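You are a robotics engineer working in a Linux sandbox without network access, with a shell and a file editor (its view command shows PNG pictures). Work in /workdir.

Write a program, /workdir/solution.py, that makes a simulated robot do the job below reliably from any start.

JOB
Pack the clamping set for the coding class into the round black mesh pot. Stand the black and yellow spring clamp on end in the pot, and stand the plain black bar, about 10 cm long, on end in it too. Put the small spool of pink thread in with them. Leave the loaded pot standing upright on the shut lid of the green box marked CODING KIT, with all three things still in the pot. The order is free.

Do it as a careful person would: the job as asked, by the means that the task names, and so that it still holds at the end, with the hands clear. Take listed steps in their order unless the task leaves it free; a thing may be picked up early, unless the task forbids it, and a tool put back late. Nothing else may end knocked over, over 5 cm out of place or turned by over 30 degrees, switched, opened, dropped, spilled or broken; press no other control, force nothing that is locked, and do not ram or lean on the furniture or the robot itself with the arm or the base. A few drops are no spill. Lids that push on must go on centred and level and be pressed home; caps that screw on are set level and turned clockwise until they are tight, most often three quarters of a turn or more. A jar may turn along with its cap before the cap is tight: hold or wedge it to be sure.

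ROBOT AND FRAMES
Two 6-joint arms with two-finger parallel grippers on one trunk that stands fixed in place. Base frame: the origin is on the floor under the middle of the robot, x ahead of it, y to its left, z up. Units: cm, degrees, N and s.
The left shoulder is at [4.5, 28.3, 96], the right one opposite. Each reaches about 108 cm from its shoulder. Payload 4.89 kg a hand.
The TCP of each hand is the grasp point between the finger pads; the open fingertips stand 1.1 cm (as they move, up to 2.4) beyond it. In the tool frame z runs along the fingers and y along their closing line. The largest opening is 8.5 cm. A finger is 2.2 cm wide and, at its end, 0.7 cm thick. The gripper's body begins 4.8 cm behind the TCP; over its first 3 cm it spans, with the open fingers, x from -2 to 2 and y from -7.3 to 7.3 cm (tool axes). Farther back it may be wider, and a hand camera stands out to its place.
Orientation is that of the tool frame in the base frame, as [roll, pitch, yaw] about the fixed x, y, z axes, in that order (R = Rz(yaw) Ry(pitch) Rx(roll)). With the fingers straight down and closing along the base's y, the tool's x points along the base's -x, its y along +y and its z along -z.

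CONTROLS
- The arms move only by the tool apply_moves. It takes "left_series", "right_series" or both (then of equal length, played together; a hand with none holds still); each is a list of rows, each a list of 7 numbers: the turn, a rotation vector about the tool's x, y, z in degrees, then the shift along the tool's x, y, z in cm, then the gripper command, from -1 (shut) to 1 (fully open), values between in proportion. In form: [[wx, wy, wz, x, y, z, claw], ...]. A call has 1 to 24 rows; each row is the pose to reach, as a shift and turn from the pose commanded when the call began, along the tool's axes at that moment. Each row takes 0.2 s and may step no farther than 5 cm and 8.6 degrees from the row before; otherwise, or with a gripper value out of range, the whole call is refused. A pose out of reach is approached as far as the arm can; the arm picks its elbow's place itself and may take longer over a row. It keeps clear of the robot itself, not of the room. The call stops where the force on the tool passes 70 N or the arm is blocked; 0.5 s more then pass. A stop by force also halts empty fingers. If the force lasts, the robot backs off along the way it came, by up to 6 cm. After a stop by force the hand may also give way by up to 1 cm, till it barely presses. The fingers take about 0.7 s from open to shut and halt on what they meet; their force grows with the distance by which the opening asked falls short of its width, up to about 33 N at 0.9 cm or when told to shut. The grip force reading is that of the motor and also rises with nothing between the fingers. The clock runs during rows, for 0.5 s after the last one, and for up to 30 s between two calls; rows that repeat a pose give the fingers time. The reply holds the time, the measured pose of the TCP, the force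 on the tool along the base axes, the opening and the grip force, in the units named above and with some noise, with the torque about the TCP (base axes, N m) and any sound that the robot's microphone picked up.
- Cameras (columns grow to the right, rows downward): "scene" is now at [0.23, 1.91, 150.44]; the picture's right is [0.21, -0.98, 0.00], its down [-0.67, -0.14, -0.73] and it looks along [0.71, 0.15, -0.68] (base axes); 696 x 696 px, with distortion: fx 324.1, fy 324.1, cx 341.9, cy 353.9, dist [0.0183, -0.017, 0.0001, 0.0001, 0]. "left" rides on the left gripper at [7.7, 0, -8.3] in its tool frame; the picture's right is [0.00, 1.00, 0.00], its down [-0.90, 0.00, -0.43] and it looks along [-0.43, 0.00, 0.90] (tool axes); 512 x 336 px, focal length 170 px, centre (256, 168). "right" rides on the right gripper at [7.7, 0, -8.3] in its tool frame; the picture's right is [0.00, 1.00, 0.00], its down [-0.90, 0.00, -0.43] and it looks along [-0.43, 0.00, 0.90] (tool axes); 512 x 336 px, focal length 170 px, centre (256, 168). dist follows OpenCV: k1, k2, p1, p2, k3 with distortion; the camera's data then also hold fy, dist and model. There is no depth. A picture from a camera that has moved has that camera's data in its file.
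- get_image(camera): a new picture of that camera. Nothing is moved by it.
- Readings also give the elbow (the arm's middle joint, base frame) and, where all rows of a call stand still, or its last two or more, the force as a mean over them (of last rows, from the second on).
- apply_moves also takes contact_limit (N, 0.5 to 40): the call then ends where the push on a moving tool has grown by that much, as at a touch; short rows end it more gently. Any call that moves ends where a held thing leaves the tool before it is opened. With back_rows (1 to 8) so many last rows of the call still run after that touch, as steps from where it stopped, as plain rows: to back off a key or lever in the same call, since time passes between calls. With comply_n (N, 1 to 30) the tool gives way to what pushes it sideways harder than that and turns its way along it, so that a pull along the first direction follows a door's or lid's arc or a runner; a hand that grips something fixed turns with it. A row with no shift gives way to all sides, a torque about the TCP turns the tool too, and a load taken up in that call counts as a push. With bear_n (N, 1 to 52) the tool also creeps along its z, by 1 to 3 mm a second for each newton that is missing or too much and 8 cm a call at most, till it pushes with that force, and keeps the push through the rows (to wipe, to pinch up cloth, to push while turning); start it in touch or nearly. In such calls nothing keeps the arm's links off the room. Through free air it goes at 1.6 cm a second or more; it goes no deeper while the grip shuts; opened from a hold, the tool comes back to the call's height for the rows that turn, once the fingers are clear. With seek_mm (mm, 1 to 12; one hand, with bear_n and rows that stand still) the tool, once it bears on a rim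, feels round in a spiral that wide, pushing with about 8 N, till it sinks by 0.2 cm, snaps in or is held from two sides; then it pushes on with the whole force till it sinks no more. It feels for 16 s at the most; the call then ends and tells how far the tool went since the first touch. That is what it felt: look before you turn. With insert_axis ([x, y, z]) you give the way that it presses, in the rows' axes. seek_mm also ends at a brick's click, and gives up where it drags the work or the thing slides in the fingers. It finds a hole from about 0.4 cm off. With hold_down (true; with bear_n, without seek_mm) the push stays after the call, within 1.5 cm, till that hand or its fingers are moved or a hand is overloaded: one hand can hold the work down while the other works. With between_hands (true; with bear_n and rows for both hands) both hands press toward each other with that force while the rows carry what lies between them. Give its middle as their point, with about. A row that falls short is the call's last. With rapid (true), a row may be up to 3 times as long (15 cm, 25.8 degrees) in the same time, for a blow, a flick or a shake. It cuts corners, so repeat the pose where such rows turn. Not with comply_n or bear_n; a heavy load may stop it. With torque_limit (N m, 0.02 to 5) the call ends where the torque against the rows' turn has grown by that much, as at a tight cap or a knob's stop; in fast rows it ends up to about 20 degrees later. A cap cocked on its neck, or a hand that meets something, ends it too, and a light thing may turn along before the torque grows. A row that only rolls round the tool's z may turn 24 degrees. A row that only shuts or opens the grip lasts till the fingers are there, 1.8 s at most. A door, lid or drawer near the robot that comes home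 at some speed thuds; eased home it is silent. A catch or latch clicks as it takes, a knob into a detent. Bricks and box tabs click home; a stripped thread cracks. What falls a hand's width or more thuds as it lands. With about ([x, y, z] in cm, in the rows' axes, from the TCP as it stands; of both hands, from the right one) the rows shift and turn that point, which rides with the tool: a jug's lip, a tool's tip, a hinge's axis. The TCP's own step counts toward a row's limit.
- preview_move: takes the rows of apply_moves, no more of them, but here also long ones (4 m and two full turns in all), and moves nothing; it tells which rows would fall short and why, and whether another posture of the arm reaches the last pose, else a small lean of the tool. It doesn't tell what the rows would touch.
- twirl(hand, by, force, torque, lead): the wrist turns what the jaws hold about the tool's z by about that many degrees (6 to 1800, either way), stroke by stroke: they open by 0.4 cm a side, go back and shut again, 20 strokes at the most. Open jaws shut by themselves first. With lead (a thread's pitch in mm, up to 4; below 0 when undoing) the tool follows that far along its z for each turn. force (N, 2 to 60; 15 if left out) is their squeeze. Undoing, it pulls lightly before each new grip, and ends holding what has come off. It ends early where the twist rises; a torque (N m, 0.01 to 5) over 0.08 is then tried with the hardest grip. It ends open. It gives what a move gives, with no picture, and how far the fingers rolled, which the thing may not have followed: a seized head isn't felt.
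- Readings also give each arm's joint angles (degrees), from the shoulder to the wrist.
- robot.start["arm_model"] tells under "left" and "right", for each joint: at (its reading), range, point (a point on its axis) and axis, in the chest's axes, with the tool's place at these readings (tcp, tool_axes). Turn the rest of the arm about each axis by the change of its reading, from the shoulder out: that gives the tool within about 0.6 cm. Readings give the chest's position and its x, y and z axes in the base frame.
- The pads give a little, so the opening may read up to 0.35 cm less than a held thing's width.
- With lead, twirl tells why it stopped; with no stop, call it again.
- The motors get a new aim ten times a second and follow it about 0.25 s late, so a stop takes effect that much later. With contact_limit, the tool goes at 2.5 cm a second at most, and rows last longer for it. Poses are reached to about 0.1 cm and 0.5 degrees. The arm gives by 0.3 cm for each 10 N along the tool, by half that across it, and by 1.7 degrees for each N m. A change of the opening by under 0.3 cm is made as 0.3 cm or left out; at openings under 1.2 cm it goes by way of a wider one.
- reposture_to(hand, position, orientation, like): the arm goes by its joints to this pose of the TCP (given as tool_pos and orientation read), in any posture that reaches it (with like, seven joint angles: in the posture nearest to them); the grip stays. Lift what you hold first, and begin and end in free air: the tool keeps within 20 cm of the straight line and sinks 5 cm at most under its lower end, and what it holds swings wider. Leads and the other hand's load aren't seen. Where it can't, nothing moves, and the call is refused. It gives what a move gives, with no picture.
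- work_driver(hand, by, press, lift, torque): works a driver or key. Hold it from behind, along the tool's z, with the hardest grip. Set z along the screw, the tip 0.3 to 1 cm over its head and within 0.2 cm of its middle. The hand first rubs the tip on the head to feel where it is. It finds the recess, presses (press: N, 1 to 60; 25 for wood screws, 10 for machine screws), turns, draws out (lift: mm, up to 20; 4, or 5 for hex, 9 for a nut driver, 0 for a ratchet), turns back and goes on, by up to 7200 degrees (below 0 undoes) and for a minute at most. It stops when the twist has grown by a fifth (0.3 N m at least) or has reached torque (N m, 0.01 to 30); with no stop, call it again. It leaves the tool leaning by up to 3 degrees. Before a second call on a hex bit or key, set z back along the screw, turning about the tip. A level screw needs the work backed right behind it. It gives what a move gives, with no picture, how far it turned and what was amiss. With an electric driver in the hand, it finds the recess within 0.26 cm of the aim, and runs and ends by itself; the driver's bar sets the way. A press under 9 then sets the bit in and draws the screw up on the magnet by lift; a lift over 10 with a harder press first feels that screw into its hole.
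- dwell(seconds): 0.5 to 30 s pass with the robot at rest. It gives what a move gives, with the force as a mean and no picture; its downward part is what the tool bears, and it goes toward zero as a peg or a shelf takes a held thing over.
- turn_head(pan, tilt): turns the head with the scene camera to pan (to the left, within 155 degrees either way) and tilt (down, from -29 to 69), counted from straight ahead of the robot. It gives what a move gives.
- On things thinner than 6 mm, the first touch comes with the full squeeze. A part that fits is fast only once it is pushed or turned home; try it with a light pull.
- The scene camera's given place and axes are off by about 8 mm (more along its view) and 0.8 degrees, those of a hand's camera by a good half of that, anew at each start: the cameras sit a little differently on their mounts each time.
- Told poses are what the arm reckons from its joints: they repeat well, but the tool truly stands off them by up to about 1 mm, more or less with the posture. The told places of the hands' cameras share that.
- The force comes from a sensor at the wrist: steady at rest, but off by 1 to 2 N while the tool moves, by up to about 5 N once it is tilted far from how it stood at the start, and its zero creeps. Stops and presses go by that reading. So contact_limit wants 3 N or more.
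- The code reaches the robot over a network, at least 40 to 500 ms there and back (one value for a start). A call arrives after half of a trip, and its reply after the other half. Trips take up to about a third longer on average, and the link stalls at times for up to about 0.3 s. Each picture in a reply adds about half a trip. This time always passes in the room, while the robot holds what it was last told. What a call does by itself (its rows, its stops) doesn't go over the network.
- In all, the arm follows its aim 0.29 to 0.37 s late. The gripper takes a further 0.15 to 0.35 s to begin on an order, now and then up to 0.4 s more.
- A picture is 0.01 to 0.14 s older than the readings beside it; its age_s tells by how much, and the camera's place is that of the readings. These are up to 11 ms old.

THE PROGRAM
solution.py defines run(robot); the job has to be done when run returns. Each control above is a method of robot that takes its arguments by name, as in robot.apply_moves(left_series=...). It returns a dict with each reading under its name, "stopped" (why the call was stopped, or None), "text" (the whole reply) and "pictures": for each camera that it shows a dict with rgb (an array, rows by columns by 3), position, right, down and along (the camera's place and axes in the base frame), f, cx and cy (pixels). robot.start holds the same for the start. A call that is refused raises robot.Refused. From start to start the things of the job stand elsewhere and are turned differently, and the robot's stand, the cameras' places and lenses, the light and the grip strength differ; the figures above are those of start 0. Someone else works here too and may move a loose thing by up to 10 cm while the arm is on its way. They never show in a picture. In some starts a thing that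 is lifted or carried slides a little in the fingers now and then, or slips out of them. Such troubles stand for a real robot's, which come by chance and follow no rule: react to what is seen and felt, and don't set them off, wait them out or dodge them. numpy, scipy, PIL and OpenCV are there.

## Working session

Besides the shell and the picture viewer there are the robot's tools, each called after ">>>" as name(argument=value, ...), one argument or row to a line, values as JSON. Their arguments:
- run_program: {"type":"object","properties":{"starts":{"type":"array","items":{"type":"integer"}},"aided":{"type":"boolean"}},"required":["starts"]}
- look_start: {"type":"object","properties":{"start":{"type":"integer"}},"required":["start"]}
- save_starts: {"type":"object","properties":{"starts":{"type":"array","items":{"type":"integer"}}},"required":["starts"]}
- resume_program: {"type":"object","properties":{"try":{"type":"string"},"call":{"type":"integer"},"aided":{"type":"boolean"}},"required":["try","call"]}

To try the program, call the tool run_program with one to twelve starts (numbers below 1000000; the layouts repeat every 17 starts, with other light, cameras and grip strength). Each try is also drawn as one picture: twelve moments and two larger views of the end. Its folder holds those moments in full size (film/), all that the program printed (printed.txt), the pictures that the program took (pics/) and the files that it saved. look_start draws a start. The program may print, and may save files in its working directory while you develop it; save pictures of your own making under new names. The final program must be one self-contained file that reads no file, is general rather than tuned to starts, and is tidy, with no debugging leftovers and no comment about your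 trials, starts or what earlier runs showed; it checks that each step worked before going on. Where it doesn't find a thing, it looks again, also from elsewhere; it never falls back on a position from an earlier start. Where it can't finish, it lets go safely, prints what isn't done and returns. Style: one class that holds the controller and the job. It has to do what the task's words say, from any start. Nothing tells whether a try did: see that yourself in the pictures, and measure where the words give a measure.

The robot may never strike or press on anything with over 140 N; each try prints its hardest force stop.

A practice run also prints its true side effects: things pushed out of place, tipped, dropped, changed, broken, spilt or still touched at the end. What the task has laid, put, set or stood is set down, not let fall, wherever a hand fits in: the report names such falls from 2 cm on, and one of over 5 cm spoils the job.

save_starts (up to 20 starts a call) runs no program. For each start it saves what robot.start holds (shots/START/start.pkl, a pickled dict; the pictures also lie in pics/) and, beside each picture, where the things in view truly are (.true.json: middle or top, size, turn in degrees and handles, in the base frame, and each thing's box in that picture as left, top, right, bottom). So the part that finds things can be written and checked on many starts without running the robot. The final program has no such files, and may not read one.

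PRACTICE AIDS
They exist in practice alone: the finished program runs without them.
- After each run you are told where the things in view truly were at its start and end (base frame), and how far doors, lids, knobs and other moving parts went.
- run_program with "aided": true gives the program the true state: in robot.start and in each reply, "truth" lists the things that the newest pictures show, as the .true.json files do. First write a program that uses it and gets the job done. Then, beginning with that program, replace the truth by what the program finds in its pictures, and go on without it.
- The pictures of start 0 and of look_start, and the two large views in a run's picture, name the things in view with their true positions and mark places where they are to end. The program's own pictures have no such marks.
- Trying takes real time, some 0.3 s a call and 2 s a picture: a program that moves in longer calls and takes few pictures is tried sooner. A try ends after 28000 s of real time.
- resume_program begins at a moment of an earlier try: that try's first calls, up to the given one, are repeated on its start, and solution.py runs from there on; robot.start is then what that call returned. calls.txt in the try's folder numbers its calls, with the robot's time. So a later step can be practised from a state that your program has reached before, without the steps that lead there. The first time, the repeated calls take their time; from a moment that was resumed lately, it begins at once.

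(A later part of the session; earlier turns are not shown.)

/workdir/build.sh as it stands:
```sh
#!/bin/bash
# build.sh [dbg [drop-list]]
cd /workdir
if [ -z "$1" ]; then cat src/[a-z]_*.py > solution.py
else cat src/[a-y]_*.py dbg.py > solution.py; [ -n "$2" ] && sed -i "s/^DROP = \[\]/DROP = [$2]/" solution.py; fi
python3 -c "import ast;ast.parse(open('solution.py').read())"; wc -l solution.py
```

```bash
cd /workdir && cat src/e_find.py src/f_plan.py
```

```text
    def find_lid(self, views, heights):
        """The middle of the widest level, green top that stands on the bench."""
        heights = ndimage.grey_closing(heights, (5, 5))
        widest = np.zeros(MAP_SHAPE, bool)
        for level in range(int(FLAT), 45):
            top = ndimage.binary_opening(np.abs(heights - level) < 1.7, np.ones((12, 12)))
            if top.sum() > widest.sum() and np.mean(self.plan_view(views, 'green', level)[::2, ::2][top] > 0) > 0.4:
                widest = top
        if not widest.any():
            raise Setback('the kit box is not to be seen')
        return map_points(1)[widest].mean(0) + np.median(heights[widest]) * UP

    def sweep(self):
        """Views from a row of places high over the bench; after a setback, from another row."""
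        reach, height = ((49, 131), (54, 127), (45, 128))[self.setbacks % 3]
        views = []
        for y in range(62, -19, -10):
            pose = tool([reach, y * SIDE[self.hand], height], 0, 18)
            if self.joints(self.hand, pose) is not None:
                self.travel(pose)
                views.append(self.look())
        return views

    def survey(self):
        """Calibrate both hands' cameras, map the bench and find everything on it."""
        low = []
        for hand, ys in (('right', (10, -5, -20, -35)), ('left', (0, 15, 30, 45))):
            self.use(hand)
            self.jaws(OPEN)
            pictures = []
            for y in ys:
                self.travel(tool([43 + 3 * (self.setbacks % 3), y, 112]))
                pictures.append(self.picture())
            self.calibrate(pictures, self.measured(hand))
            low += [self.prepare(picture) for picture in pictures]
        high = self.sweep()
        heights = self.stereo_heights(high)
        self.lid = self.find_lid(high, heights)
        for name in ('pot', 'clamp', 'spool', 'bar'):
            self.things[name] = self.search(name, low + high)
            near = map_distance(placed(self.things[name], BODIES[name])) < 3.7
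            heights[near & (heights < (POT_HEIGHT + 4 if name == 'pot' else FLAT + 3))] = 0
        solid = (heights[..., None] >= np.arange(70)) & (heights[..., None] > FLAT)
        self.room = ndimage.distance_transform_edt(~solid) - 0.5
        plain = (self.plan_view(high, 'light', 0) > 0.4) & (self.plan_view(high, 'colour', 0) < 0.1)
        for name, pose in self.things.items():
            plain |= map_distance(placed(pose, BODIES[name]), 0.5) < 3
        self.bare = ndimage.distance_transform_edt(ndimage.binary_closing(plain))[::2, ::2] / 2

    # ------------------------------------------------------------------ keeping track of the things

    def with_contents(self, name):
        return [name, *self.packed] if name == 'pot' else [name]

    def note(self, name, pose):
        """Take note of a thing's new pose. What is in the pot goes along with it."""
        change = pose @ np.linalg.inv(self.things[name])
        for part in self.with_contents(name):
            self.things[part] = change @ self.things[part]

    def seek(self, name):
        """Look over the whole bench for a thing that is not where it was."""
        if name == 'bar' and self.fell_at_pot and len(self.doubted[name]) >= 2:
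            self.packed.append(name)    # black on black, it does not show in the pot
            self.things[name] = self.things['pot']
        else:
            pose = self.search(name, self.sweep())
            if name == 'pot' and upright(self.things[name]):
                pose[:3, :3] = self.things[name][:3, :3]
            self.note(name, pose)
        self.lost.remove(name)
        if name not in ('pot', *self.packed):
            self.overlook(name)

    def miss(self, name):
        """A thing is not to be seen in its place. The pot is first looked for twice more near by."""
        self.doubted[name].append(middle(name, self.things[name]))
        if name != 'pot' or len(self.doubted[name]) % 3 == 0:
            self.lost.append(name)
        raise Setback(f'the {name} is not where it was')

    @staticmethod
    def resting(name, pose, doubt):
        """The guess for a fit to a thing that rests within doubt of pose."""
        return pose, frame(middle(name, pose)), (doubt, doubt, 0, 0, 0, 0 if upright(pose) else 6 * doubt)

    def shade(self, view, tone, pose, points):
        return self.sample(view[tone], self.project(view, placed(pose, points))[None]).mean()

    def refine(self, view, name, doubt):
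        """The pose of a thing that rests about where it is thought to, or None if the view denies that."""
        pose = self.things[name]
        place = middle(name, pose)
        on_end = pose if upright(pose) else standing(place)
        toppled = [pose] * (not upright(pose)) + [lying(name, place, yaw) for yaw in range(0, 360, 30)]

        def fitted(outline, poses, roaming=False):
            if roaming:
                poses = poses[:1] + [self.fit(view, outline, *self.resting(name, pose, 6))[0] for pose in poses]
            return self.best_fit(view, outline, [self.resting(name, pose, doubt) for pose in poses], 0.05)

        if name == 'spool':
            return fitted(name, [pose, on_end, *toppled])
        if name != 'pot':
            pose = fitted(name, [pose])
            face = lattice([-0.8], (-0.4, 0, 0.4), range(1, 10))
            return None if pose is None or name == 'bar' and self.shade(view, 'colour', pose, face) > 0.125 else pose
        pose = fitted('toppled', toppled, True) if self.pot_fell or self.doubted[name] or not upright(pose) else None
        if pose is None:
            return fitted(name, [on_end], True)
        floor, mouth = (self.shade(view, 'light', pose, ring(2.6, z)) for z in (0.4, 9.4))
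        return pose if floor < mouth else pose @ frame([0, 0, POT_HEIGHT], x=180)

    def confirm(self, view, name, doubt):
        """Measure a thing where it is thought to be. It is a setback if it lies much farther off than doubt."""
        before, pose = self.things[name], self.refine(view, name, doubt)
        if pose is None:
            self.miss(name)
        self.note(name, pose)
        if max(np.divide(apart(before, pose), (1, 8))) > 3 * doubt:
            raise Setback(f'the {name} is off its place')

    def glimpse_pot(self, view):
        """Measure the pot in a close view that shows only part of it. Returns whether it is there."""
        pose, _, merit = self.fit(view, 'pot', *self.resting('pot', self.things['pot'], 0.5))
        if merit > 0.08:
            self.note('pot', pose)
        return merit > 0.08

    def find_in_pot(self, view, name):
        """Measure the spool, or the clamp by its handles, in the pot. Returns whether it is there."""
        foot, before = shifted(self.things['pot'], POT_FLOOR * UP)[:3, 3], self.things[name]
        if name == 'spool':
            places = middle(name, before), foot, *(foot + ring(1.7, 0, count=8))
            poses = [standing(place) for place in places]
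            poses += [lying(name, foot + side * toward(yaw + 90), yaw) for yaw in range(0, 180, 30) for side in (-1, 1)]
            pose = self.best_fit(view, name, [self.resting(name, shifted(pose, POT_FLOOR * UP), 0.6) for pose in poses])
        else:
            poses = [before] * (name in self.packed) + [frame(foot, z=yaw) for yaw in range(0, 180, 30)]
            pose = self.best_fit(view, 'handles', [(pose, pose, (0.6, 0.6, 0.7, 6, 10, 12)) for pose in poses], 0.1)
        if pose is None or np.linalg.norm(middle(name, pose)[:2] - foot[:2]) > POT_BORE:
            return False
        self.things[name] = pose
        return True

    def overlook(self, name):
        """Measure a thing from above, past the load if there is one. Returns the view."""
        place = standing(middle(name, self.things[name]))
        aside = 0 if self.load is None else -9 if self.hold[1, 3] > 0 else 9
        headings = np.roll((0, -30, 30), len(self.doubted[name]))
        lowest = 31 if self.pot_fell or 'clamp' in self.packed + self.lost else 24
        poses = [place @ frame(z=heading) @ tool([ahead, aside, lowest + up], 0, 10)
                 for up in (0, 4, 9) for heading in headings for ahead in (3, 0)]
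        if self.load is None and self.joints(self.hand, self.freest(poses)) is None:
            self.use(self.other(self.hand))
        pose = self.freest(poses)
        if self.joints(self.hand, pose) is None:
            self.miss(name)
        self.travel(pose)
        view = self.look()
        self.confirm(view, name, 0.8)
        self.doubted[name] = []
        return view

    # ------------------------------------------------------------------ planning

    def slots(self, heading, side):
        """Where each thing is to stand if the clamp is brought along heading.

        The spool and the bar share the far half of the pot; the clamp leans in over them from the near wall.
        """
        foot = self.things['pot'][:3, 3]
        return {'spool': frame(foot, z=heading - 44 * side) @ frame([2.15, 0, POT_FLOOR]),
                'bar': frame(foot, z=heading + 37 * side) @ frame([2.4, 0, POT_FLOOR]),
                'clamp': frame(foot, z=heading) @ frame([-1.8, 0, POT_FLOOR], y=7),
                'pot': frame(foot, z=heading)}

    def likenesses(self, name):
        """The poses that all fit a thing as it rests. The pot is taken square to the clamp in it."""
        pose = self.things[name]
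        if not upright(pose):
            return [pose] if name in ('clamp', 'pot') else [pose, pose @ frame([0, 0, LENGTH[name]], x=180)]
        headings = range(-180, 180, 20)
        if name == 'pot' and 'clamp' in self.packed:
            headings = bearing(self.things['clamp'][:3, 0]) + lattice((0, 180), range(-30, 31, 10)).sum(1)
        return [frame(pose[:3, 3], z=heading) for heading in headings]

    def room_to_take(self, hand, name, grasp, obstacles):
        poses = grasp, grasp @ frame([0, 0, -APPROACH[name]]), shifted(grasp, 6 * UP), shifted(grasp, LIFT * UP)
        return min(AMPLE, *[self.clearance(hand, pose, obstacles, SPREAD[name]) for pose in poses])

    def ways_to_take(self, name, grips):
        """For each hand and grip the roomiest way to take a thing: (room, hand, grip, the thing's pose)."""
        ways = []
        for hand in SIDE:
            obstacles = self.obstacles(hand, name)
            for rank, grip in enumerate(grips):
                rooms = [(self.room_to_take(hand, name, pose @ grip, obstacles), pose) for pose in self.likenesses(name)]
                room, pose = max(rooms, key=lambda way: way[0] + 0.2 * way[1][0, 0])
                handiness = 0.003 * SIDE[hand] * pose[1, 3] - 0.4 * ((rank - self.fumbles) % len(grips)) / len(grips)
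                ways.append((room + handiness, hand, grip, pose))
        return sorted(ways, key=lambda way: -way[0])

    def room_to_place(self, hand, name, goal, obstacles):
        if name == 'pot':
            return self.room_to_take(hand, name, goal, obstacles)
        poses = shifted(goal, (2 if name == 'spool' else 0) * UP), shifted(goal, (POT_HEIGHT + 2) * UP)
        return min(AMPLE, *[self.clearance(hand, pose, obstacles, WIDTH[name] + 1) for pose in poses])

    def plan(self, name):
        """How to pack a thing so that the rest of the job stays easy: (hand, grip, its pose now, its slot).

        Of the ways to arrange the pot that keep clear of what is in it, the roomiest for the arms is taken.
        Returns None if there is too little room.
        """
        ways = {'pot': [(AMPLE, hand, GRIPS['pot'][0], None) for hand in SIDE]}
        for other in ORDER:
            if other == self.load:
                ways[other] = [(AMPLE, self.hand, np.linalg.inv(self.hold), None)]
            elif other not in self.packed:
                ways[other] = self.ways_to_take(other, GRIPS[other])
        obstacles = {hand: self.obstacles(hand, *LENGTH) for hand in SIDE}
        layouts = []
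        for heading, side in itertools.product(range(-100, 101, 10), (1, -1)):
            slots = self.slots(heading, side)
            gaps = [gap(placed(slots[new], BODIES[new]), placed(self.things[old], BODIES[old]))
                    for old in self.packed for new in set(ORDER) - set(self.packed)]
            refusals = sum(other == name and apart(slots[name], slot)[1] < 15 for other, slot in self.barred)
            layouts.append((5 * sum(max(0.2 - width, 0) for width in gaps) + refusals + abs(heading) / 200, slots))
        best = (-np.inf, None)
        for cost, slots in sorted(layouts, key=lambda layout: layout[0]):
            if 1.3 * AMPLE - cost <= best[0]:
                break
            choice = dict.fromkeys(ways, (0, None))
            for other, options in ways.items():
                for room, hand, grip, pose in options:
                    if room > choice[other][0]:
                        room = min(room, self.room_to_place(hand, other, slots[other] @ grip, obstacles[hand]))
                        if room > choice[other][0]:
                            choice[other] = room, (hand, grip, pose, slots[other])
            rooms = [room for room, _ in choice.values() if room > 0]
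            merit = 0.3 * sum(rooms) / len(choice) + min(rooms, default=0) - cost
            if merit > best[0] and choice[name][0] > (0 if self.load else TIGHT):
                best = (merit, choice[name][1])
        return best[1]

    def open_place(self):
        """A pose on the bare bench in which the load can be left, and then be taken again with ease.

        With it comes the pose in which to let go: a thing that has swung in the fingers may have to be
        stood there at a slant, on its foot.
        """
        name, here = self.load, self.aim[self.hand][:3, 3]
        obstacles = {hand: self.obstacles(hand) for hand in SIDE}
        others = obstacles[self.hand]

        def margin(pose):
            body = placed(pose, BODIES[name])
            bare = ndimage.map_coordinates(self.bare, (body[:, :2] - MAP_CORNER).T, order=1)
            return min(5, gap(body, others), *(bare - body[:, 3])) - 0.03 * np.linalg.norm(middle(name, pose) - here)

        def ease(pose, slant):
            now = self.room_to_take(self.hand, name, pose @ slant @ np.linalg.inv(self.hold), others)
            later = max(self.room_to_take(hand, name, pose @ GRIPS[name][0], obstacles[hand]) for hand in SIDE)
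            return min(now, later, margin(pose)) + 0.1 * margin(pose)

        stands = name in ('spool', 'pot')
        poses = sorted([standing(place, yaw) if stands else lying(name, place, yaw) for yaw in range(-180, 180, 30)
                        for place in lattice(range(46, 78, 4), range(-35, 61, 5))], key=margin)[-200:]
        for angle in [0] if stands else (0, 20, 40, 60):
            eases = [ease(pose, frame(y=-angle)) for pose in poses]
            if max(eases) > 0:
                return poses[np.argmax(eases)], poses[np.argmax(eases)] @ frame(y=-angle)
        raise Setback(f'there is no place to leave the {name}')

    def freest(self, poses):
        """The first of poses that leaves the hand at work ample room, or else the roomiest."""
        obstacles, load = self.obstacles(self.hand), self.carried()
        return max(poses, key=lambda pose: min(AMPLE, self.clearance(self.hand, pose, obstacles, OPEN, load, True)))
```

```bash
cd /workdir && cat src/g_job.py src/z_tail.py
```

```text
    # ------------------------------------------------------------------ handling

    def rise(self, height):
        """Take the hand at work straight up till it is that high over the bench."""
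        short = BENCH + height - self.aim[self.hand][2, 3]
        if short > 0.5:
            self.move(shifted(self.aim[self.hand], short * UP), step=1.5)

    def clasps(self):
        self.state = self.robot.dwell(seconds=0.5)
        return abs(self.state[self.hand + '_opening'] - self.width) < 0.5

    def check_grip(self):
        if not self.clasps():
            raise Setback(f'the {self.load} has slipped out')

    def take(self, name, hand, grip, pose, stopgap=False):
        """Close the hand on a thing, measuring it on the way in, and lift it."""
        self.things[name] = pose
        self.use(hand)
        self.jaws(OPEN)
        near = grip @ frame([0, 0, -APPROACH[name]])
        self.travel(self.freest([shifted(pose @ near @ frame([0, 0, -back]), (up + self.setbacks % 3) * UP)
                                 for back, up in ((5, 5), (2, 8), (0, 12))]))
        self.confirm(self.look(), name, 0.8)
        self.opening[hand] = SPREAD[name]
        self.move(self.things[name] @ near)
        self.confirm(self.look(), name, 0.3)
        self.move(self.things[name] @ near)
        self.width = WIDTH[name]
        if self.feel(self.things[name] @ grip, force=5) < 0.5:
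            self.jaws(0)
        if self.opening[hand] > 0 or not self.clasps():
            self.fumbles += 1
            self.jaws(SPREAD[name])
            self.move(self.things[name] @ near, step=1)
            if self.fumbles % 3 == 0:
                self.miss(name)
            raise Setback(f'the jaws did not close on the {name}')
        self.load, self.hold, self.stopgap = name, np.linalg.inv(self.aim[hand]) @ self.things[name], stopgap
        self.doubted[name], self.fumbles, self.inspected = [], 0, False
        self.move(shifted(self.aim[hand], LIFT * UP), step=1.5)
        self.check_hold(self.look())

    def check_hold(self, view):
        """See how the load sits in the fingers. The clamp always settles a little; it or the bar may have swung."""
        self.check_grip()
        name, hand = self.load, self.aim[self.hand]
        if name not in ('bar', 'clamp') or self.width != WIDTH[name]:
            return
        pose, pads = hand @ self.hold, frame([0, 0, FINGERTIP - 0.7])
        pivot = shifted(pose, (hand @ pads - pose)[:3, 3])
        spread = (0.1, 0.15, 0.3, 2, 5, 2) if name == 'clamp' else (0.03, 0.05, 0.3, 0.3, 5, 0.3)
        guesses = [(pose, pivot, spread if name == 'clamp' else np.zeros(6))]
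        for swing in range(-84, 85, 12):
            guesses.append((hand @ pads @ frame(y=swing) @ np.linalg.inv(pads) @ self.hold, pivot, spread))
        seen = self.best_fit(view, name, guesses, 0.15)
        if seen is not None:
            self.hold = np.linalg.inv(hand) @ seen
            if self.hold[2, 0] < 0:
                self.hold = self.hold @ frame(z=180)

    def release(self):
        """Open the jaws just enough, and draw the fingers back."""
        name, self.load = self.load, None
        self.note(name, self.aim[self.hand] @ self.hold)
        self.inspected = False
        self.jaws(WIDTH[name] + SLACK[name] if self.width == WIDTH[name] else OPEN)
        back, up = RETREAT[name] if self.width == WIDTH[name] else (0, 6)
        self.move(shifted(self.aim[self.hand] @ frame([0, 0, -back]), up * UP), step=1)

    def set_down(self, pose, doubt):
        """Lower the load from above till it rests, within doubt of pose, and let go of it."""
        goal = pose @ np.linalg.inv(self.hold)
        self.move(shifted(goal, doubt * UP), step=1)
        if self.feel(shifted(goal, -doubt * UP), step=0.2) < 0.1:
            raise Setback(f'there is nothing under the {self.load}')
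        self.check_grip()
        self.release()

    def carry_level(self, goals, height):
        """Take the load, kept level, at that height over the bench to above the freest of these poses."""
        grip = np.linalg.inv(self.hold)
        self.rise(height + grip[2, 3])
        start, obstacles, load = self.aim[self.hand], self.obstacles(self.hand), self.carried()

        def way(goal):
            return self.straight(start, shifted(goal @ grip, (BENCH + height - goal[2, 3]) * UP), 2)

        def room(goal):
            return min(AMPLE, self.clearance(self.hand, goal @ grip, obstacles),
                       *[self.clearance(self.hand, pose, obstacles, OPEN, load) for pose in way(goal)])

        goal = max(goals, key=room)
        if room(goal) < 0 or not self.play(way(goal)):
            raise Setback(f'there is no way for the {self.load}')
        return goal

    def put_aside(self):
        """Leave the load in an open place on the bench."""
        name = self.load
        at_rest, let_go = self.open_place()
        if name == 'pot' and upright(self.aim[self.hand] @ self.hold):
            self.carry_level([let_go], LIFT)
        else:
            self.travel(shifted(let_go, (FLAT + 3) * UP) @ np.linalg.inv(self.hold))
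        self.check_hold(self.look())
        self.set_down(let_go, 2.5)
        self.note(name, at_rest)

    def make_room(self, name):
        """Move a thing that is awkward to get at, or else its nearest neighbour, to an open place."""
        def distance(other):
            return np.linalg.norm(middle(other, self.things[other]) - middle(name, self.things[name]))

        self.overlook(name)
        for other in sorted(set(LENGTH) - {*self.packed, *self.lost}, key=distance):
            grips = GRIPS if upright(self.things[other]) else OTHER_GRIPS
            room, *way = self.ways_to_take(other, grips[other])[0]
            if room > -0.3 and distance(other) < 25:
                self.take(other, *way, stopgap=True)
                return
        self.miss(name)

    # ------------------------------------------------------------------ the job

    def inspect_pot(self):
        """See that the pot stands in its place, and whether what was last put in or was lost is in it."""
        view = self.overlook('pot')
        self.pot_fell = False
        if not upright(self.things['pot']):
            self.lost, self.packed = self.lost + self.packed, []
        if self.load:
            self.check_hold(view)
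        for name in ('spool', 'clamp') if self.load is None and upright(self.things['pot']) else ():
            inside = name in self.packed + self.lost and self.find_in_pot(view, name)
            if inside and name in self.lost:
                self.lost.remove(name)
                self.packed.append(name)
            elif not inside and self.packed[-1:] == [name]:
                self.packed.remove(name)
                self.miss(name)
        self.inspected = True

    def lower_spool(self, slot):
        """Lower the spool toward its slot as far as the fingers reach into the pot."""
        goal = slot @ np.linalg.inv(self.hold)
        goal = shifted(goal, (BENCH + POT_HEIGHT - REACH_IN - placed(goal, [0, 0, FINGERTIP])[2]) * UP)
        if self.feel(shifted(goal, 1.2 * UP)) + self.feel(goal, step=0.2, force=3) > 1.8:
            raise Setback('the spool does not go into the pot')

    def lower_to_floor(self, slot):
        """Lower the load till it stands on the floor of the pot, in its slot or as near to that as it will go."""
        away = -np.sign(slot[:3, 1] @ (middle('spool', self.things['spool']) - slot[:3, 3]))
        height, doubt = LENGTH['spool'] + 1.2, 2.2 if self.load == 'bar' or len(self.barred) > 2 else 1.2
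        for ahead, aside in NUDGES[self.load]:
            goal = slot @ frame([ahead, aside * away, 0]) @ np.linalg.inv(self.hold)
            if (self.feel(shifted(goal, height * UP)) < 0.6 and self.feel(shifted(goal, doubt * UP)) < 0.3
                    and self.feel(shifted(goal, -1.2 * UP), step=0.2) < doubt + 1):
                return
            self.check_grip()
            self.move(shifted(self.aim[self.hand], 1.5 * UP), step=1)
            height = self.aim[self.hand][2, 3] - goal[2, 3]
        raise Setback(f'the {self.load} does not get to the floor of the pot')

    def present(self, pose):
        """Bring the load to beside pose and look at it, and at the pot. Returns whether it is held as before."""
        goal, before = pose @ np.linalg.inv(self.hold), self.hold
        self.travel(self.freest([goal @ frame([0, aside, 0]) for aside in (6, -6, 0)]))
        view = self.look()
        self.check_hold(view)
        if self.in_sight(self.project(view, self.things['pot'][:3, 3] + ring(POT_RADIUS, 0, POT_HEIGHT))).all():
            self.confirm(view, 'pot', 0.4)
        return apart(before, self.hold)[1] < 12

    def insert(self, name, slot):
        """Stand the load in the pot, and see that it is inside before letting go."""
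        inside = np.linalg.inv(self.things['pot']) @ slot
        above = shifted(inside, -0.25 * inside[:3, 3] * [1, 1, 0] + (POT_HEIGHT + 1.5) * UP)
        if not self.present(self.things['pot'] @ above):
            self.setbacks += 1
            return
        self.barred.append((name, slot))
        self.move(self.things['pot'] @ above @ np.linalg.inv(self.hold), step=1)
        if self.feel(shifted(self.aim[self.hand], -3 * UP)) > 0.5:
            raise Setback(f'the {name} has caught on the rim')
        (self.lower_spool if name == 'spool' else self.lower_to_floor)(self.things['pot'] @ inside)
        view = self.look()
        self.check_grip()
        if name == 'clamp':
            self.check_hold(view)
        if not (self.glimpse_pot(view)
                and np.linalg.norm((self.aim[self.hand] @ self.hold - self.things['pot'])[:2, 3]) < POT_BORE):
            raise Setback(f'the {name} has missed the pot')
        self.barred = []
        self.packed.append(name)
        self.release()

    def pack(self, name):
        """Take the next step toward having a thing in the pot."""
        toppled = name == 'spool' and not self.load and not upright(self.things[name])
        way = None if toppled else self.plan(name)
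        if self.load and way:
            self.insert(name, way[3])
        elif self.load:
            self.stopgap = True
            raise Setback(f'there is no room over the pot with the {name} held like that')
        elif way:
            self.take(name, *way[:3])
        else:
            self.make_room(name if toppled or self.ways_to_take(name, GRIPS[name])[0][0] <= TIGHT else 'pot')

    def shelve(self):
        """Take the next step toward having the loaded pot on the lid."""
        if self.load is None:
            room, *way = self.ways_to_take('pot', GRIPS['pot'])[0]
            if room < 0:
                raise Setback('there is no room to take the pot')
            self.take('pot', *way)
        goals = [frame(self.lid, z=-SIDE[self.hand] * turn) for turn in (0, 15, 30, 45, -15)]
        self.set_down(self.carry_level(goals, self.lid[2] - BENCH + 3.5), 2.5)

    def shelved(self):
        return 'pot' in self.things and self.load is None and self.things['pot'][2, 3] > BENCH + FLAT

    def check_shelved(self):
        """Draw back from the lid, and see that the pot stands there with the clamp's handles up."""
        seen = False
        for offset in ((0, 0, 0), (-2, 0, 5), (-2, 0, 5)):
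            self.move(shifted(self.aim[self.hand], offset))
            if not seen:
                view = self.look()
                seen = self.glimpse_pot(view) and self.find_in_pot(view, 'clamp')
        if not seen:
            raise Setback('the loaded pot is not to be seen standing on the lid')

    def advance(self):
        """Take the next step of the job."""
        left = [name for name in ORDER if name not in self.packed]
        if self.room is None:
            self.survey()
        elif 'pot' in self.lost:
            self.seek('pot')
        elif self.load and self.stopgap and not self.pot_fell:
            self.put_aside()
        elif not self.inspected and self.load != 'pot':
            self.inspect_pot()
        elif self.load is None and not upright(self.things['pot']):
            self.make_room('pot')
        elif self.lost:
            self.seek(self.lost[0])
        elif left:
            self.pack(left[0])
        else:
            self.shelve()

    def follow_slip(self):
        """Take note that the load has fallen."""
        name, self.load = self.load, None
        place = middle(name, self.aim[self.hand] @ self.hold)
        self.fell_at_pot = np.linalg.norm((place - self.things['pot'][:3, 3])[:2]) < 2 * POT_RADIUS
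        self.note(name, shifted(self.things[name], (place - middle(name, self.things[name])) * [1, 1, 0]))
        self.lost.append(name)

    def follow_pot(self):
        """The pot has slipped. If it had not far to fall it stands there; else the fingers may have caught the clamp."""
        pose = self.aim[self.hand] @ self.hold
        height, pose = pose[2, 3], standing(pose[:3, 3], bearing(self.things['pot'][:3, 0]))
        ground = self.lid[2] if height > self.lid[2] - 1 else BENCH
        self.note('pot', shifted(pose, (ground - BENCH) * UP))
        if height < ground + 6:
            seen = self.refine(self.look(), 'pot', 0.8)
            if seen is not None and apart(seen, self.things['pot'])[0] < 3:
                self.hold = np.linalg.inv(self.aim[self.hand]) @ seen
                return self.release()
        self.note('pot', pose)
        self.load, self.pot_fell, self.fell_at_pot = None, True, True
        if 'clamp' in self.packed and self.state[self.hand + '_opening'] > 1:
            self.packed.remove('clamp')
            self.load, self.hold, self.stopgap = 'clamp', self.hold @ frame([0, 0, -4.8]), True
            self.width = self.state[self.hand + '_opening']
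            self.move(shifted(self.aim[self.hand], 6 * UP))

    def recover(self):
        """After a setback, see whether the load is still held, and get clear of the bench."""
        if self.load and not self.clasps():
            self.follow_pot() if self.load == 'pot' else self.follow_slip()
        self.inspected = False
        self.rise(27 if self.load else 20)
        if self.load is None:
            self.jaws(OPEN)

    def unload(self):
        if self.load:
            self.put_aside()

    def unload_here(self):
        """Leave a load that there was no better place for on whatever is under it."""
        here = self.aim[self.hand]
        if self.load and self.feel(shifted(here, (BENCH - here[2, 3]) * UP)) > 0.5:
            self.release()

    def park(self):
        self.rise(20)
        for hand in SIDE:
            self.use(hand)

    def attempt(self, step):
        """Returns whether a step went off without a setback."""
        try:
            step()
        except (Setback, self.robot.Refused) as setback:
            print(f'Setback: {setback}.')
            self.setbacks += 1
            return False
        return True

    def run(self):
        while not self.shelved() and self.setbacks <= PATIENCE:
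            if not self.attempt(self.advance):
                self.attempt(self.recover)
        undone = [f'the {name} is not in the pot' for name in ORDER if name not in self.packed]
        if not (self.shelved() and self.attempt(self.check_shelved)):
            undone.append('the pot does not stand on the lid')
        for step in (self.unload, self.unload_here, self.park):
            self.attempt(step)
        print(f'Not done: {"; ".join(undone)}.' if undone else 'Done.')


def run(robot):
    PotPacker(robot).run()
```

```bash
cd /workdir && ./build.sh && cat dbg.py && cat cs.sh sb.sh && cat ed.py
```

```text
1237 solution.py


import pickle, sys, time, traceback, builtins
NAMES = {'spool': 'thread spool', 'pot': 'pen pot', 'bar': 'black spacer bar', 'clamp': 'spring clamp'}
CHEAT = False
DROP = []
def truepose(n, t):
    if n == 'pot' or n == 'spool' and t['tilt'] < 45: return frame([*t['centre'][:2], t['foot_top_z'][0]])
    if n == 'bar': return lying(n, t['centre'], t['yaw'] + 90)
    if n == 'spool': return None
    return lying(n, placed(frame(t['centre'], z=t['yaw']), [0, -2.2, 0]), t['yaw'] + 180)
class Dbg(PotPacker):
    log, truth, trace, nfit = [], {}, [], 0
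    def say(s, *a):
        s.trace.append(f"{s.state['time']:6.1f} " + ' '.join(str(np.round(x, 2).tolist()) if isinstance(x, (np.ndarray, float, list, np.floating)) else str(x) for x in a))
    def picture(s):
        r = s.robot.get_image(camera=s.hand); T = {t['name']: t for t in r.get('truth', [])}; s.truth.update(T)
        tag = '/'.join(f.name for f in traceback.extract_stack()[:-1] if f.name not in ('look', 'run', 'advance', '<module>', 'attempt', 'pack') and hasattr(PotPacker, f.name))
        s.log.append(dict(tag=tag, hand=s.hand, pic=r['pictures'][s.hand], truth=T, aim=s.aim[s.hand], load=s.load, hold=s.hold, things=dict(s.things), packed=list(s.packed), mount=s.mount_error[s.hand].copy(), gain=s.white_gain[s.hand], fits=[], time=s.state['time'], opening=s.state[s.hand + '_opening']))
        if 'survey' not in tag and 'sweep' not in tag:
            s.say('PIC', len(s.log) - 1, tag, *[f"{n}:{T[N]['centre']} t{T[N]['tilt']} z{T[N]['foot_top_z'][0]}" for n, N in NAMES.items() if N in T and (n == s.load or n in s.packed or n == 'pot')])
        return r['pictures'][s.hand]
    def fit(s, view, name, pose, pivot, spread):
        out = super().fit(view, name, pose, pivot, spread); s.tried = getattr(s, 'tried', []) + [(name, pose, pivot, spread, *out)]
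        return out
    def best_fit(s, view, name, guesses, *a):
        s.tried = []; res = super().best_fit(view, name, guesses, *a)
        k = int(np.argmax([f[6] + (a[0] if a and i == 0 else 0) for i, f in enumerate(s.tried)])); f = s.tried[k]; s.log[-1]['fits'].append(f); out = f[4]; err = ''
        name = name.replace('handles', 'clamp').replace('toppled', 'pot')
        if NAMES[name] in s.log[-1]['truth']:
            c = s.truth[NAMES[name]]['centre']
            err = min([placed(out, [0, y, LENGTH[name] / 2]) - c for y in ((2.2, -2.2) if name == 'clamp' else (0,))], key=np.linalg.norm)
        s.say('  fit', name, f'{k}/{len(s.tried)}', 'found', f[5], 'm', float(f[6]), 'moved', np.array(apart(f[1], out)), 'err', err, 'NONE' if res is None else '')
        return res
    def refine(s, view, name, *a):
        pose = s.things[name]; out = super().refine(view, name, *a)
        if CHEAT and NAMES[name] in s.log[-1]['truth']:
            tp = truepose(name, s.truth[NAMES[name]])
            if tp is not None and np.linalg.norm(middle(name, tp) - middle(name, pose)) < 2.5 and (out is None or np.linalg.norm(middle(name, tp) - middle(name, out)) > 0.6):
                s.say('  CHEAT', name); builtins.print('CHEAT', name, len(s.log) - 1)
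                if name in ('spool', 'pot'): return shifted(pose, (tp - pose)[:3, 3]) if upright(pose) else tp
                return tp if tp[:3, 2] @ pose[:3, 2] > 0 else tp @ frame([0, 0, LENGTH[name]], x=180)
        return out
    way, dropped = 0, not DROP
    def play(s, poses, **o):
        if s.load == 'pot' and not s.stopgap and not s.dropped:
            D = DROP[int(abs(s.robot.start['left_tool_pos'][0] * 100 + s.robot.start['right_tool_pos'][1] * 100)) % len(DROP)]
            for k, (a, b) in enumerate(zip([s.aim[s.hand]] + poses, poses)):
                s.way += apart(a, b)[0]
                if s.way > D:
                    s.dropped = True; super().play(poses[:k]); s.opening[s.hand] = 8.35; super().play(poses[k:k + 2]); s.jaws(0)
                    builtins.print('DROP', D, np.round((s.aim[s.hand] @ s.hold)[:3, 3]).tolist(), s.state[s.hand + '_opening']); s.say('PRINT DROP', D); return False
        ok = super().play(poses, **o); h = s.hand
        snd = [l[:80] for l in s.state['text'].split('\n') if 'sound' in l or 'heard' in l]
        why = s.state['stopped'] or ''
        if not ok or snd: s.say('  STOP', h, 'touch' if 'as much as was asked' in why else why[:110], 'short', (s.aim[h] - poses[-1])[:3, 3], 'F', s.state[h + '_contact_force'], 'op', s.state[h + '_opening'], 'z', s.aim[h][2, 3], *snd)
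        return ok
    def jaws(s, w):
        super().jaws(w)
        if w < 1: s.say('  grip', s.state[s.hand + '_opening'], s.state[s.hand + '_grasp_force'])
    def glimpse_pot(s, view):
        r = super().glimpse_pot(view); f = s.tried[-1]; s.log[-1]['fits'].append(f); s.say('  glimpse', float(f[6]), apart(f[1], f[4])[0]); return r
    def plan(s, name):
        t = time.process_time(); w = super().plan(name)
        s.say('plan', name, *([w[0], 'tilt', float(np.degrees(np.arccos(-w[1][2, 2]))), 'slot', bearing(w[3][:3, 0])] if w else [None]), 'cpu', time.process_time() - t)
        return w
    def search(s, name, views):
        p = super().search(name, views); s.say('search', name, middle(name, p), 'true', s.truth.get(NAMES[name], {}).get('centre'), s.truth.get(NAMES[name], {}).get('tilt')); return p
    def survey(s):
        super().survey(); s.say('survey lid', s.lid, 'true', s.truth.get('kit box', {}).get('centre'), 'mount', s.mount_error['left'], s.mount_error['right'])
def run(robot):
    global print
    j = Dbg(robot)
    said = []
    def print(*a):
        j.say('PRINT', *a); said.append(a[0].replace('Setback: ', '').replace('the ', '').replace('is not where it was', '?').replace('a move was cut short', 'cut'))
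    try: j.run()
    finally:
        builtins.print(' '.join(f'{k}x{len(list(g))}'.replace('.x1', '.') for k, g in itertools.groupby(said)))
        pickle.dump(dict(log=j.log, room=None if j.room is None else j.room.astype(np.float16), bare=j.bare, lid=j.lid), open('log.pkl', 'wb')); open('trace.txt', 'w').write('\n'.join(j.trace) + '\n')
#!/bin/bash
# cs.sh RUN FROM N : very compact trace (no routine pot/spool fits, no truth of unmoved things)
sed -n "/$2/,\$p" runs/$1/trace.txt | grep -v "fit spool.*m 0.[2-6].*\] $\|fit pot 0.*m 0.[23].*\] $" | sed 's/, /,/g; s/ t0 z81.[59]//g; s/ cpu.*//; s/found //; s/inspect_pot\/overlook/insp/; s/stopped in row//; s/; the commanded pose is now the measured one//; s/(.* hand): //; s/Setback: //; s/  */ /g' | sed "${4:-s/xx//}" | cut -c1-170 | head -$3
#!/bin/bash
# sb.sh RUN BEFORE AFTER [max]: context of the setbacks
grep -B$2 -A$3 PRINT runs/$1/trace.txt | sed 's/, /,/g; s/ t0 z81.[59]//g; s/ cpu.*//; s/found //; s/inspect_pot\/overlook/insp/; s/stopped in row//; s/; the commanded pose is now the measured one//; s/(.* hand): //' | cut -c1-190 | head -${4:-40}
def sub(f,a,b,n=1):
    f='/workdir/'+f; s=open(f).read(); assert s.count(a)>=1,(f,a); open(f,'w').write(s.replace(a,b,n))
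def between(f,a,z,b):
    f='/workdir/'+f; s=open(f).read(); i=s.index(a); j=s.index(z,i+1) if z else len(s); open(f,'w').write(s[:i]+b+s[j:])
H,B,V,F,P,G=['src/'+n+'.py' for n in ('a_head','b_arm','d_vision','e_find','f_plan','g_job')]
```

>>> run_program(
  starts=[34,35],
)

```text
start 34: the program ran to its end; ended at 325 s after 186 calls; force stops 0; side effects: none; picture: runs/018_start34/film.png
truly, at the start (base frame, cm): thread spool middle [53.9, 17.3, 83.6], turned -173.0 degrees; pen pot middle [68.0, 9.0, 86.4], turned 110.0 degrees; spring clamp middle [51.9, 29.7, 82.7], turned -121.0 degrees; black spacer bar middle [58.9, -5.3, 82.4], turned -159.0 degrees; kit box middle [92.0, 11.3, 103.4], turned -91.0 degrees
truly, at the end (base frame, cm): thread spool middle [92.1, 9.9, 109.2], turned 149.0 degrees; pen pot middle [90.6, 11.2, 111.6], turned 123.0 degrees; spring clamp middle [89.4, 9.0, 114.7], turned -178.0 degrees; black spacer bar middle [91.8, 12.8, 112.1], turned 131.0 degrees; kit box middle [92.0, 11.3, 103.4], turned -91.0 degrees; lamp pouch middle [45.6, -45.2, 82.3], turned -48.0 degrees; fan pouch middle [52.0, -57.1, 83.6], turned -60.0 degrees
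truly, parts that move: spray bottle trigger turns from 0 (shut) to 20 (open) degrees: -0 at the start, -0 to -0 on the way, -0 at the end; science class set lid turns from 0 (shut) to 130 (open) degrees: -0 at the start, -0 to -0 on the way, -0 at the end; coding kit lid turns from 0 (shut) to 130 (open) degrees: -0 at the start, -0 to -0 on the way, -0 at the end; motors kit lid turns from 0 (shut) to 130 (open) degrees: -0 at the start, -0 to -0 on the way, -0 at the end; first circuits lid turns from 0 (shut) to 130 (open) degrees: -0 at the start, -0 to -0 on the way, -0 at the end; middle window handle turns from 0 (shut) to 110 (open) degrees: -0 at the start, -0 to -0 on the way, -0 at the end
Setback: the bar is not where it was.
Done.

start 35: the program ran to its end; ended at 296 s after 154 calls; force stops 0; side effects: none; picture: runs/018_start35/film.png
truly, at the start (base frame, cm): thread spool middle [52.0, -18.7, 83.6], turned -100.0 degrees; pen pot middle [69.4, -3.4, 86.4], turned 159.0 degrees; spring clamp middle [59.9, 44.8, 82.7], turned -74.0 degrees; black spacer bar middle [65.5, -20.0, 82.4], turned -149.0 degrees; kit box middle [92.0, 1.3, 103.4], turned -91.0 degrees
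truly, at the end (base frame, cm): thread spool middle [92.8, 0.0, 109.2], turned -129.0 degrees; pen pot middle [91.0, 1.0, 111.6], turned -168.0 degrees; spring clamp middle [90.1, -1.2, 114.7], turned 177.0 degrees; black spacer bar middle [92.5, 2.8, 112.1], turned -40.0 degrees; kit box middle [92.0, 1.3, 103.4], turned -91.0 degrees; lamp pouch middle [45.6, -55.2, 82.3], turned -48.0 degrees; light sensor pouch middle [49.9, -47.0, 82.2], turned -119.0 degrees
truly, parts that move: spray bottle trigger turns from 0 (shut) to 20 (open) degrees: -0 at the start, -0 to -0 on the way, -0 at the end; science class set lid turns from 0 (shut) to 130 (open) degrees: -0 at the start, -0 to -0 on the way, -0 at the end; coding kit lid turns from 0 (shut) to 130 (open) degrees: -0 at the start, -0 to -0 on the way, -0 at the end; motors kit lid turns from 0 (shut) to 130 (open) degrees: -0 at the start, -0 to -0 on the way, -0 at the end; first circuits lid turns from 0 (shut) to 130 (open) degrees: -0 at the start, -0 to -0 on the way, -0 at the end; middle window handle turns from 0 (shut) to 110 (open) degrees: -0 at the start, -0 to -0 on the way, -0 at the end
Done.
```

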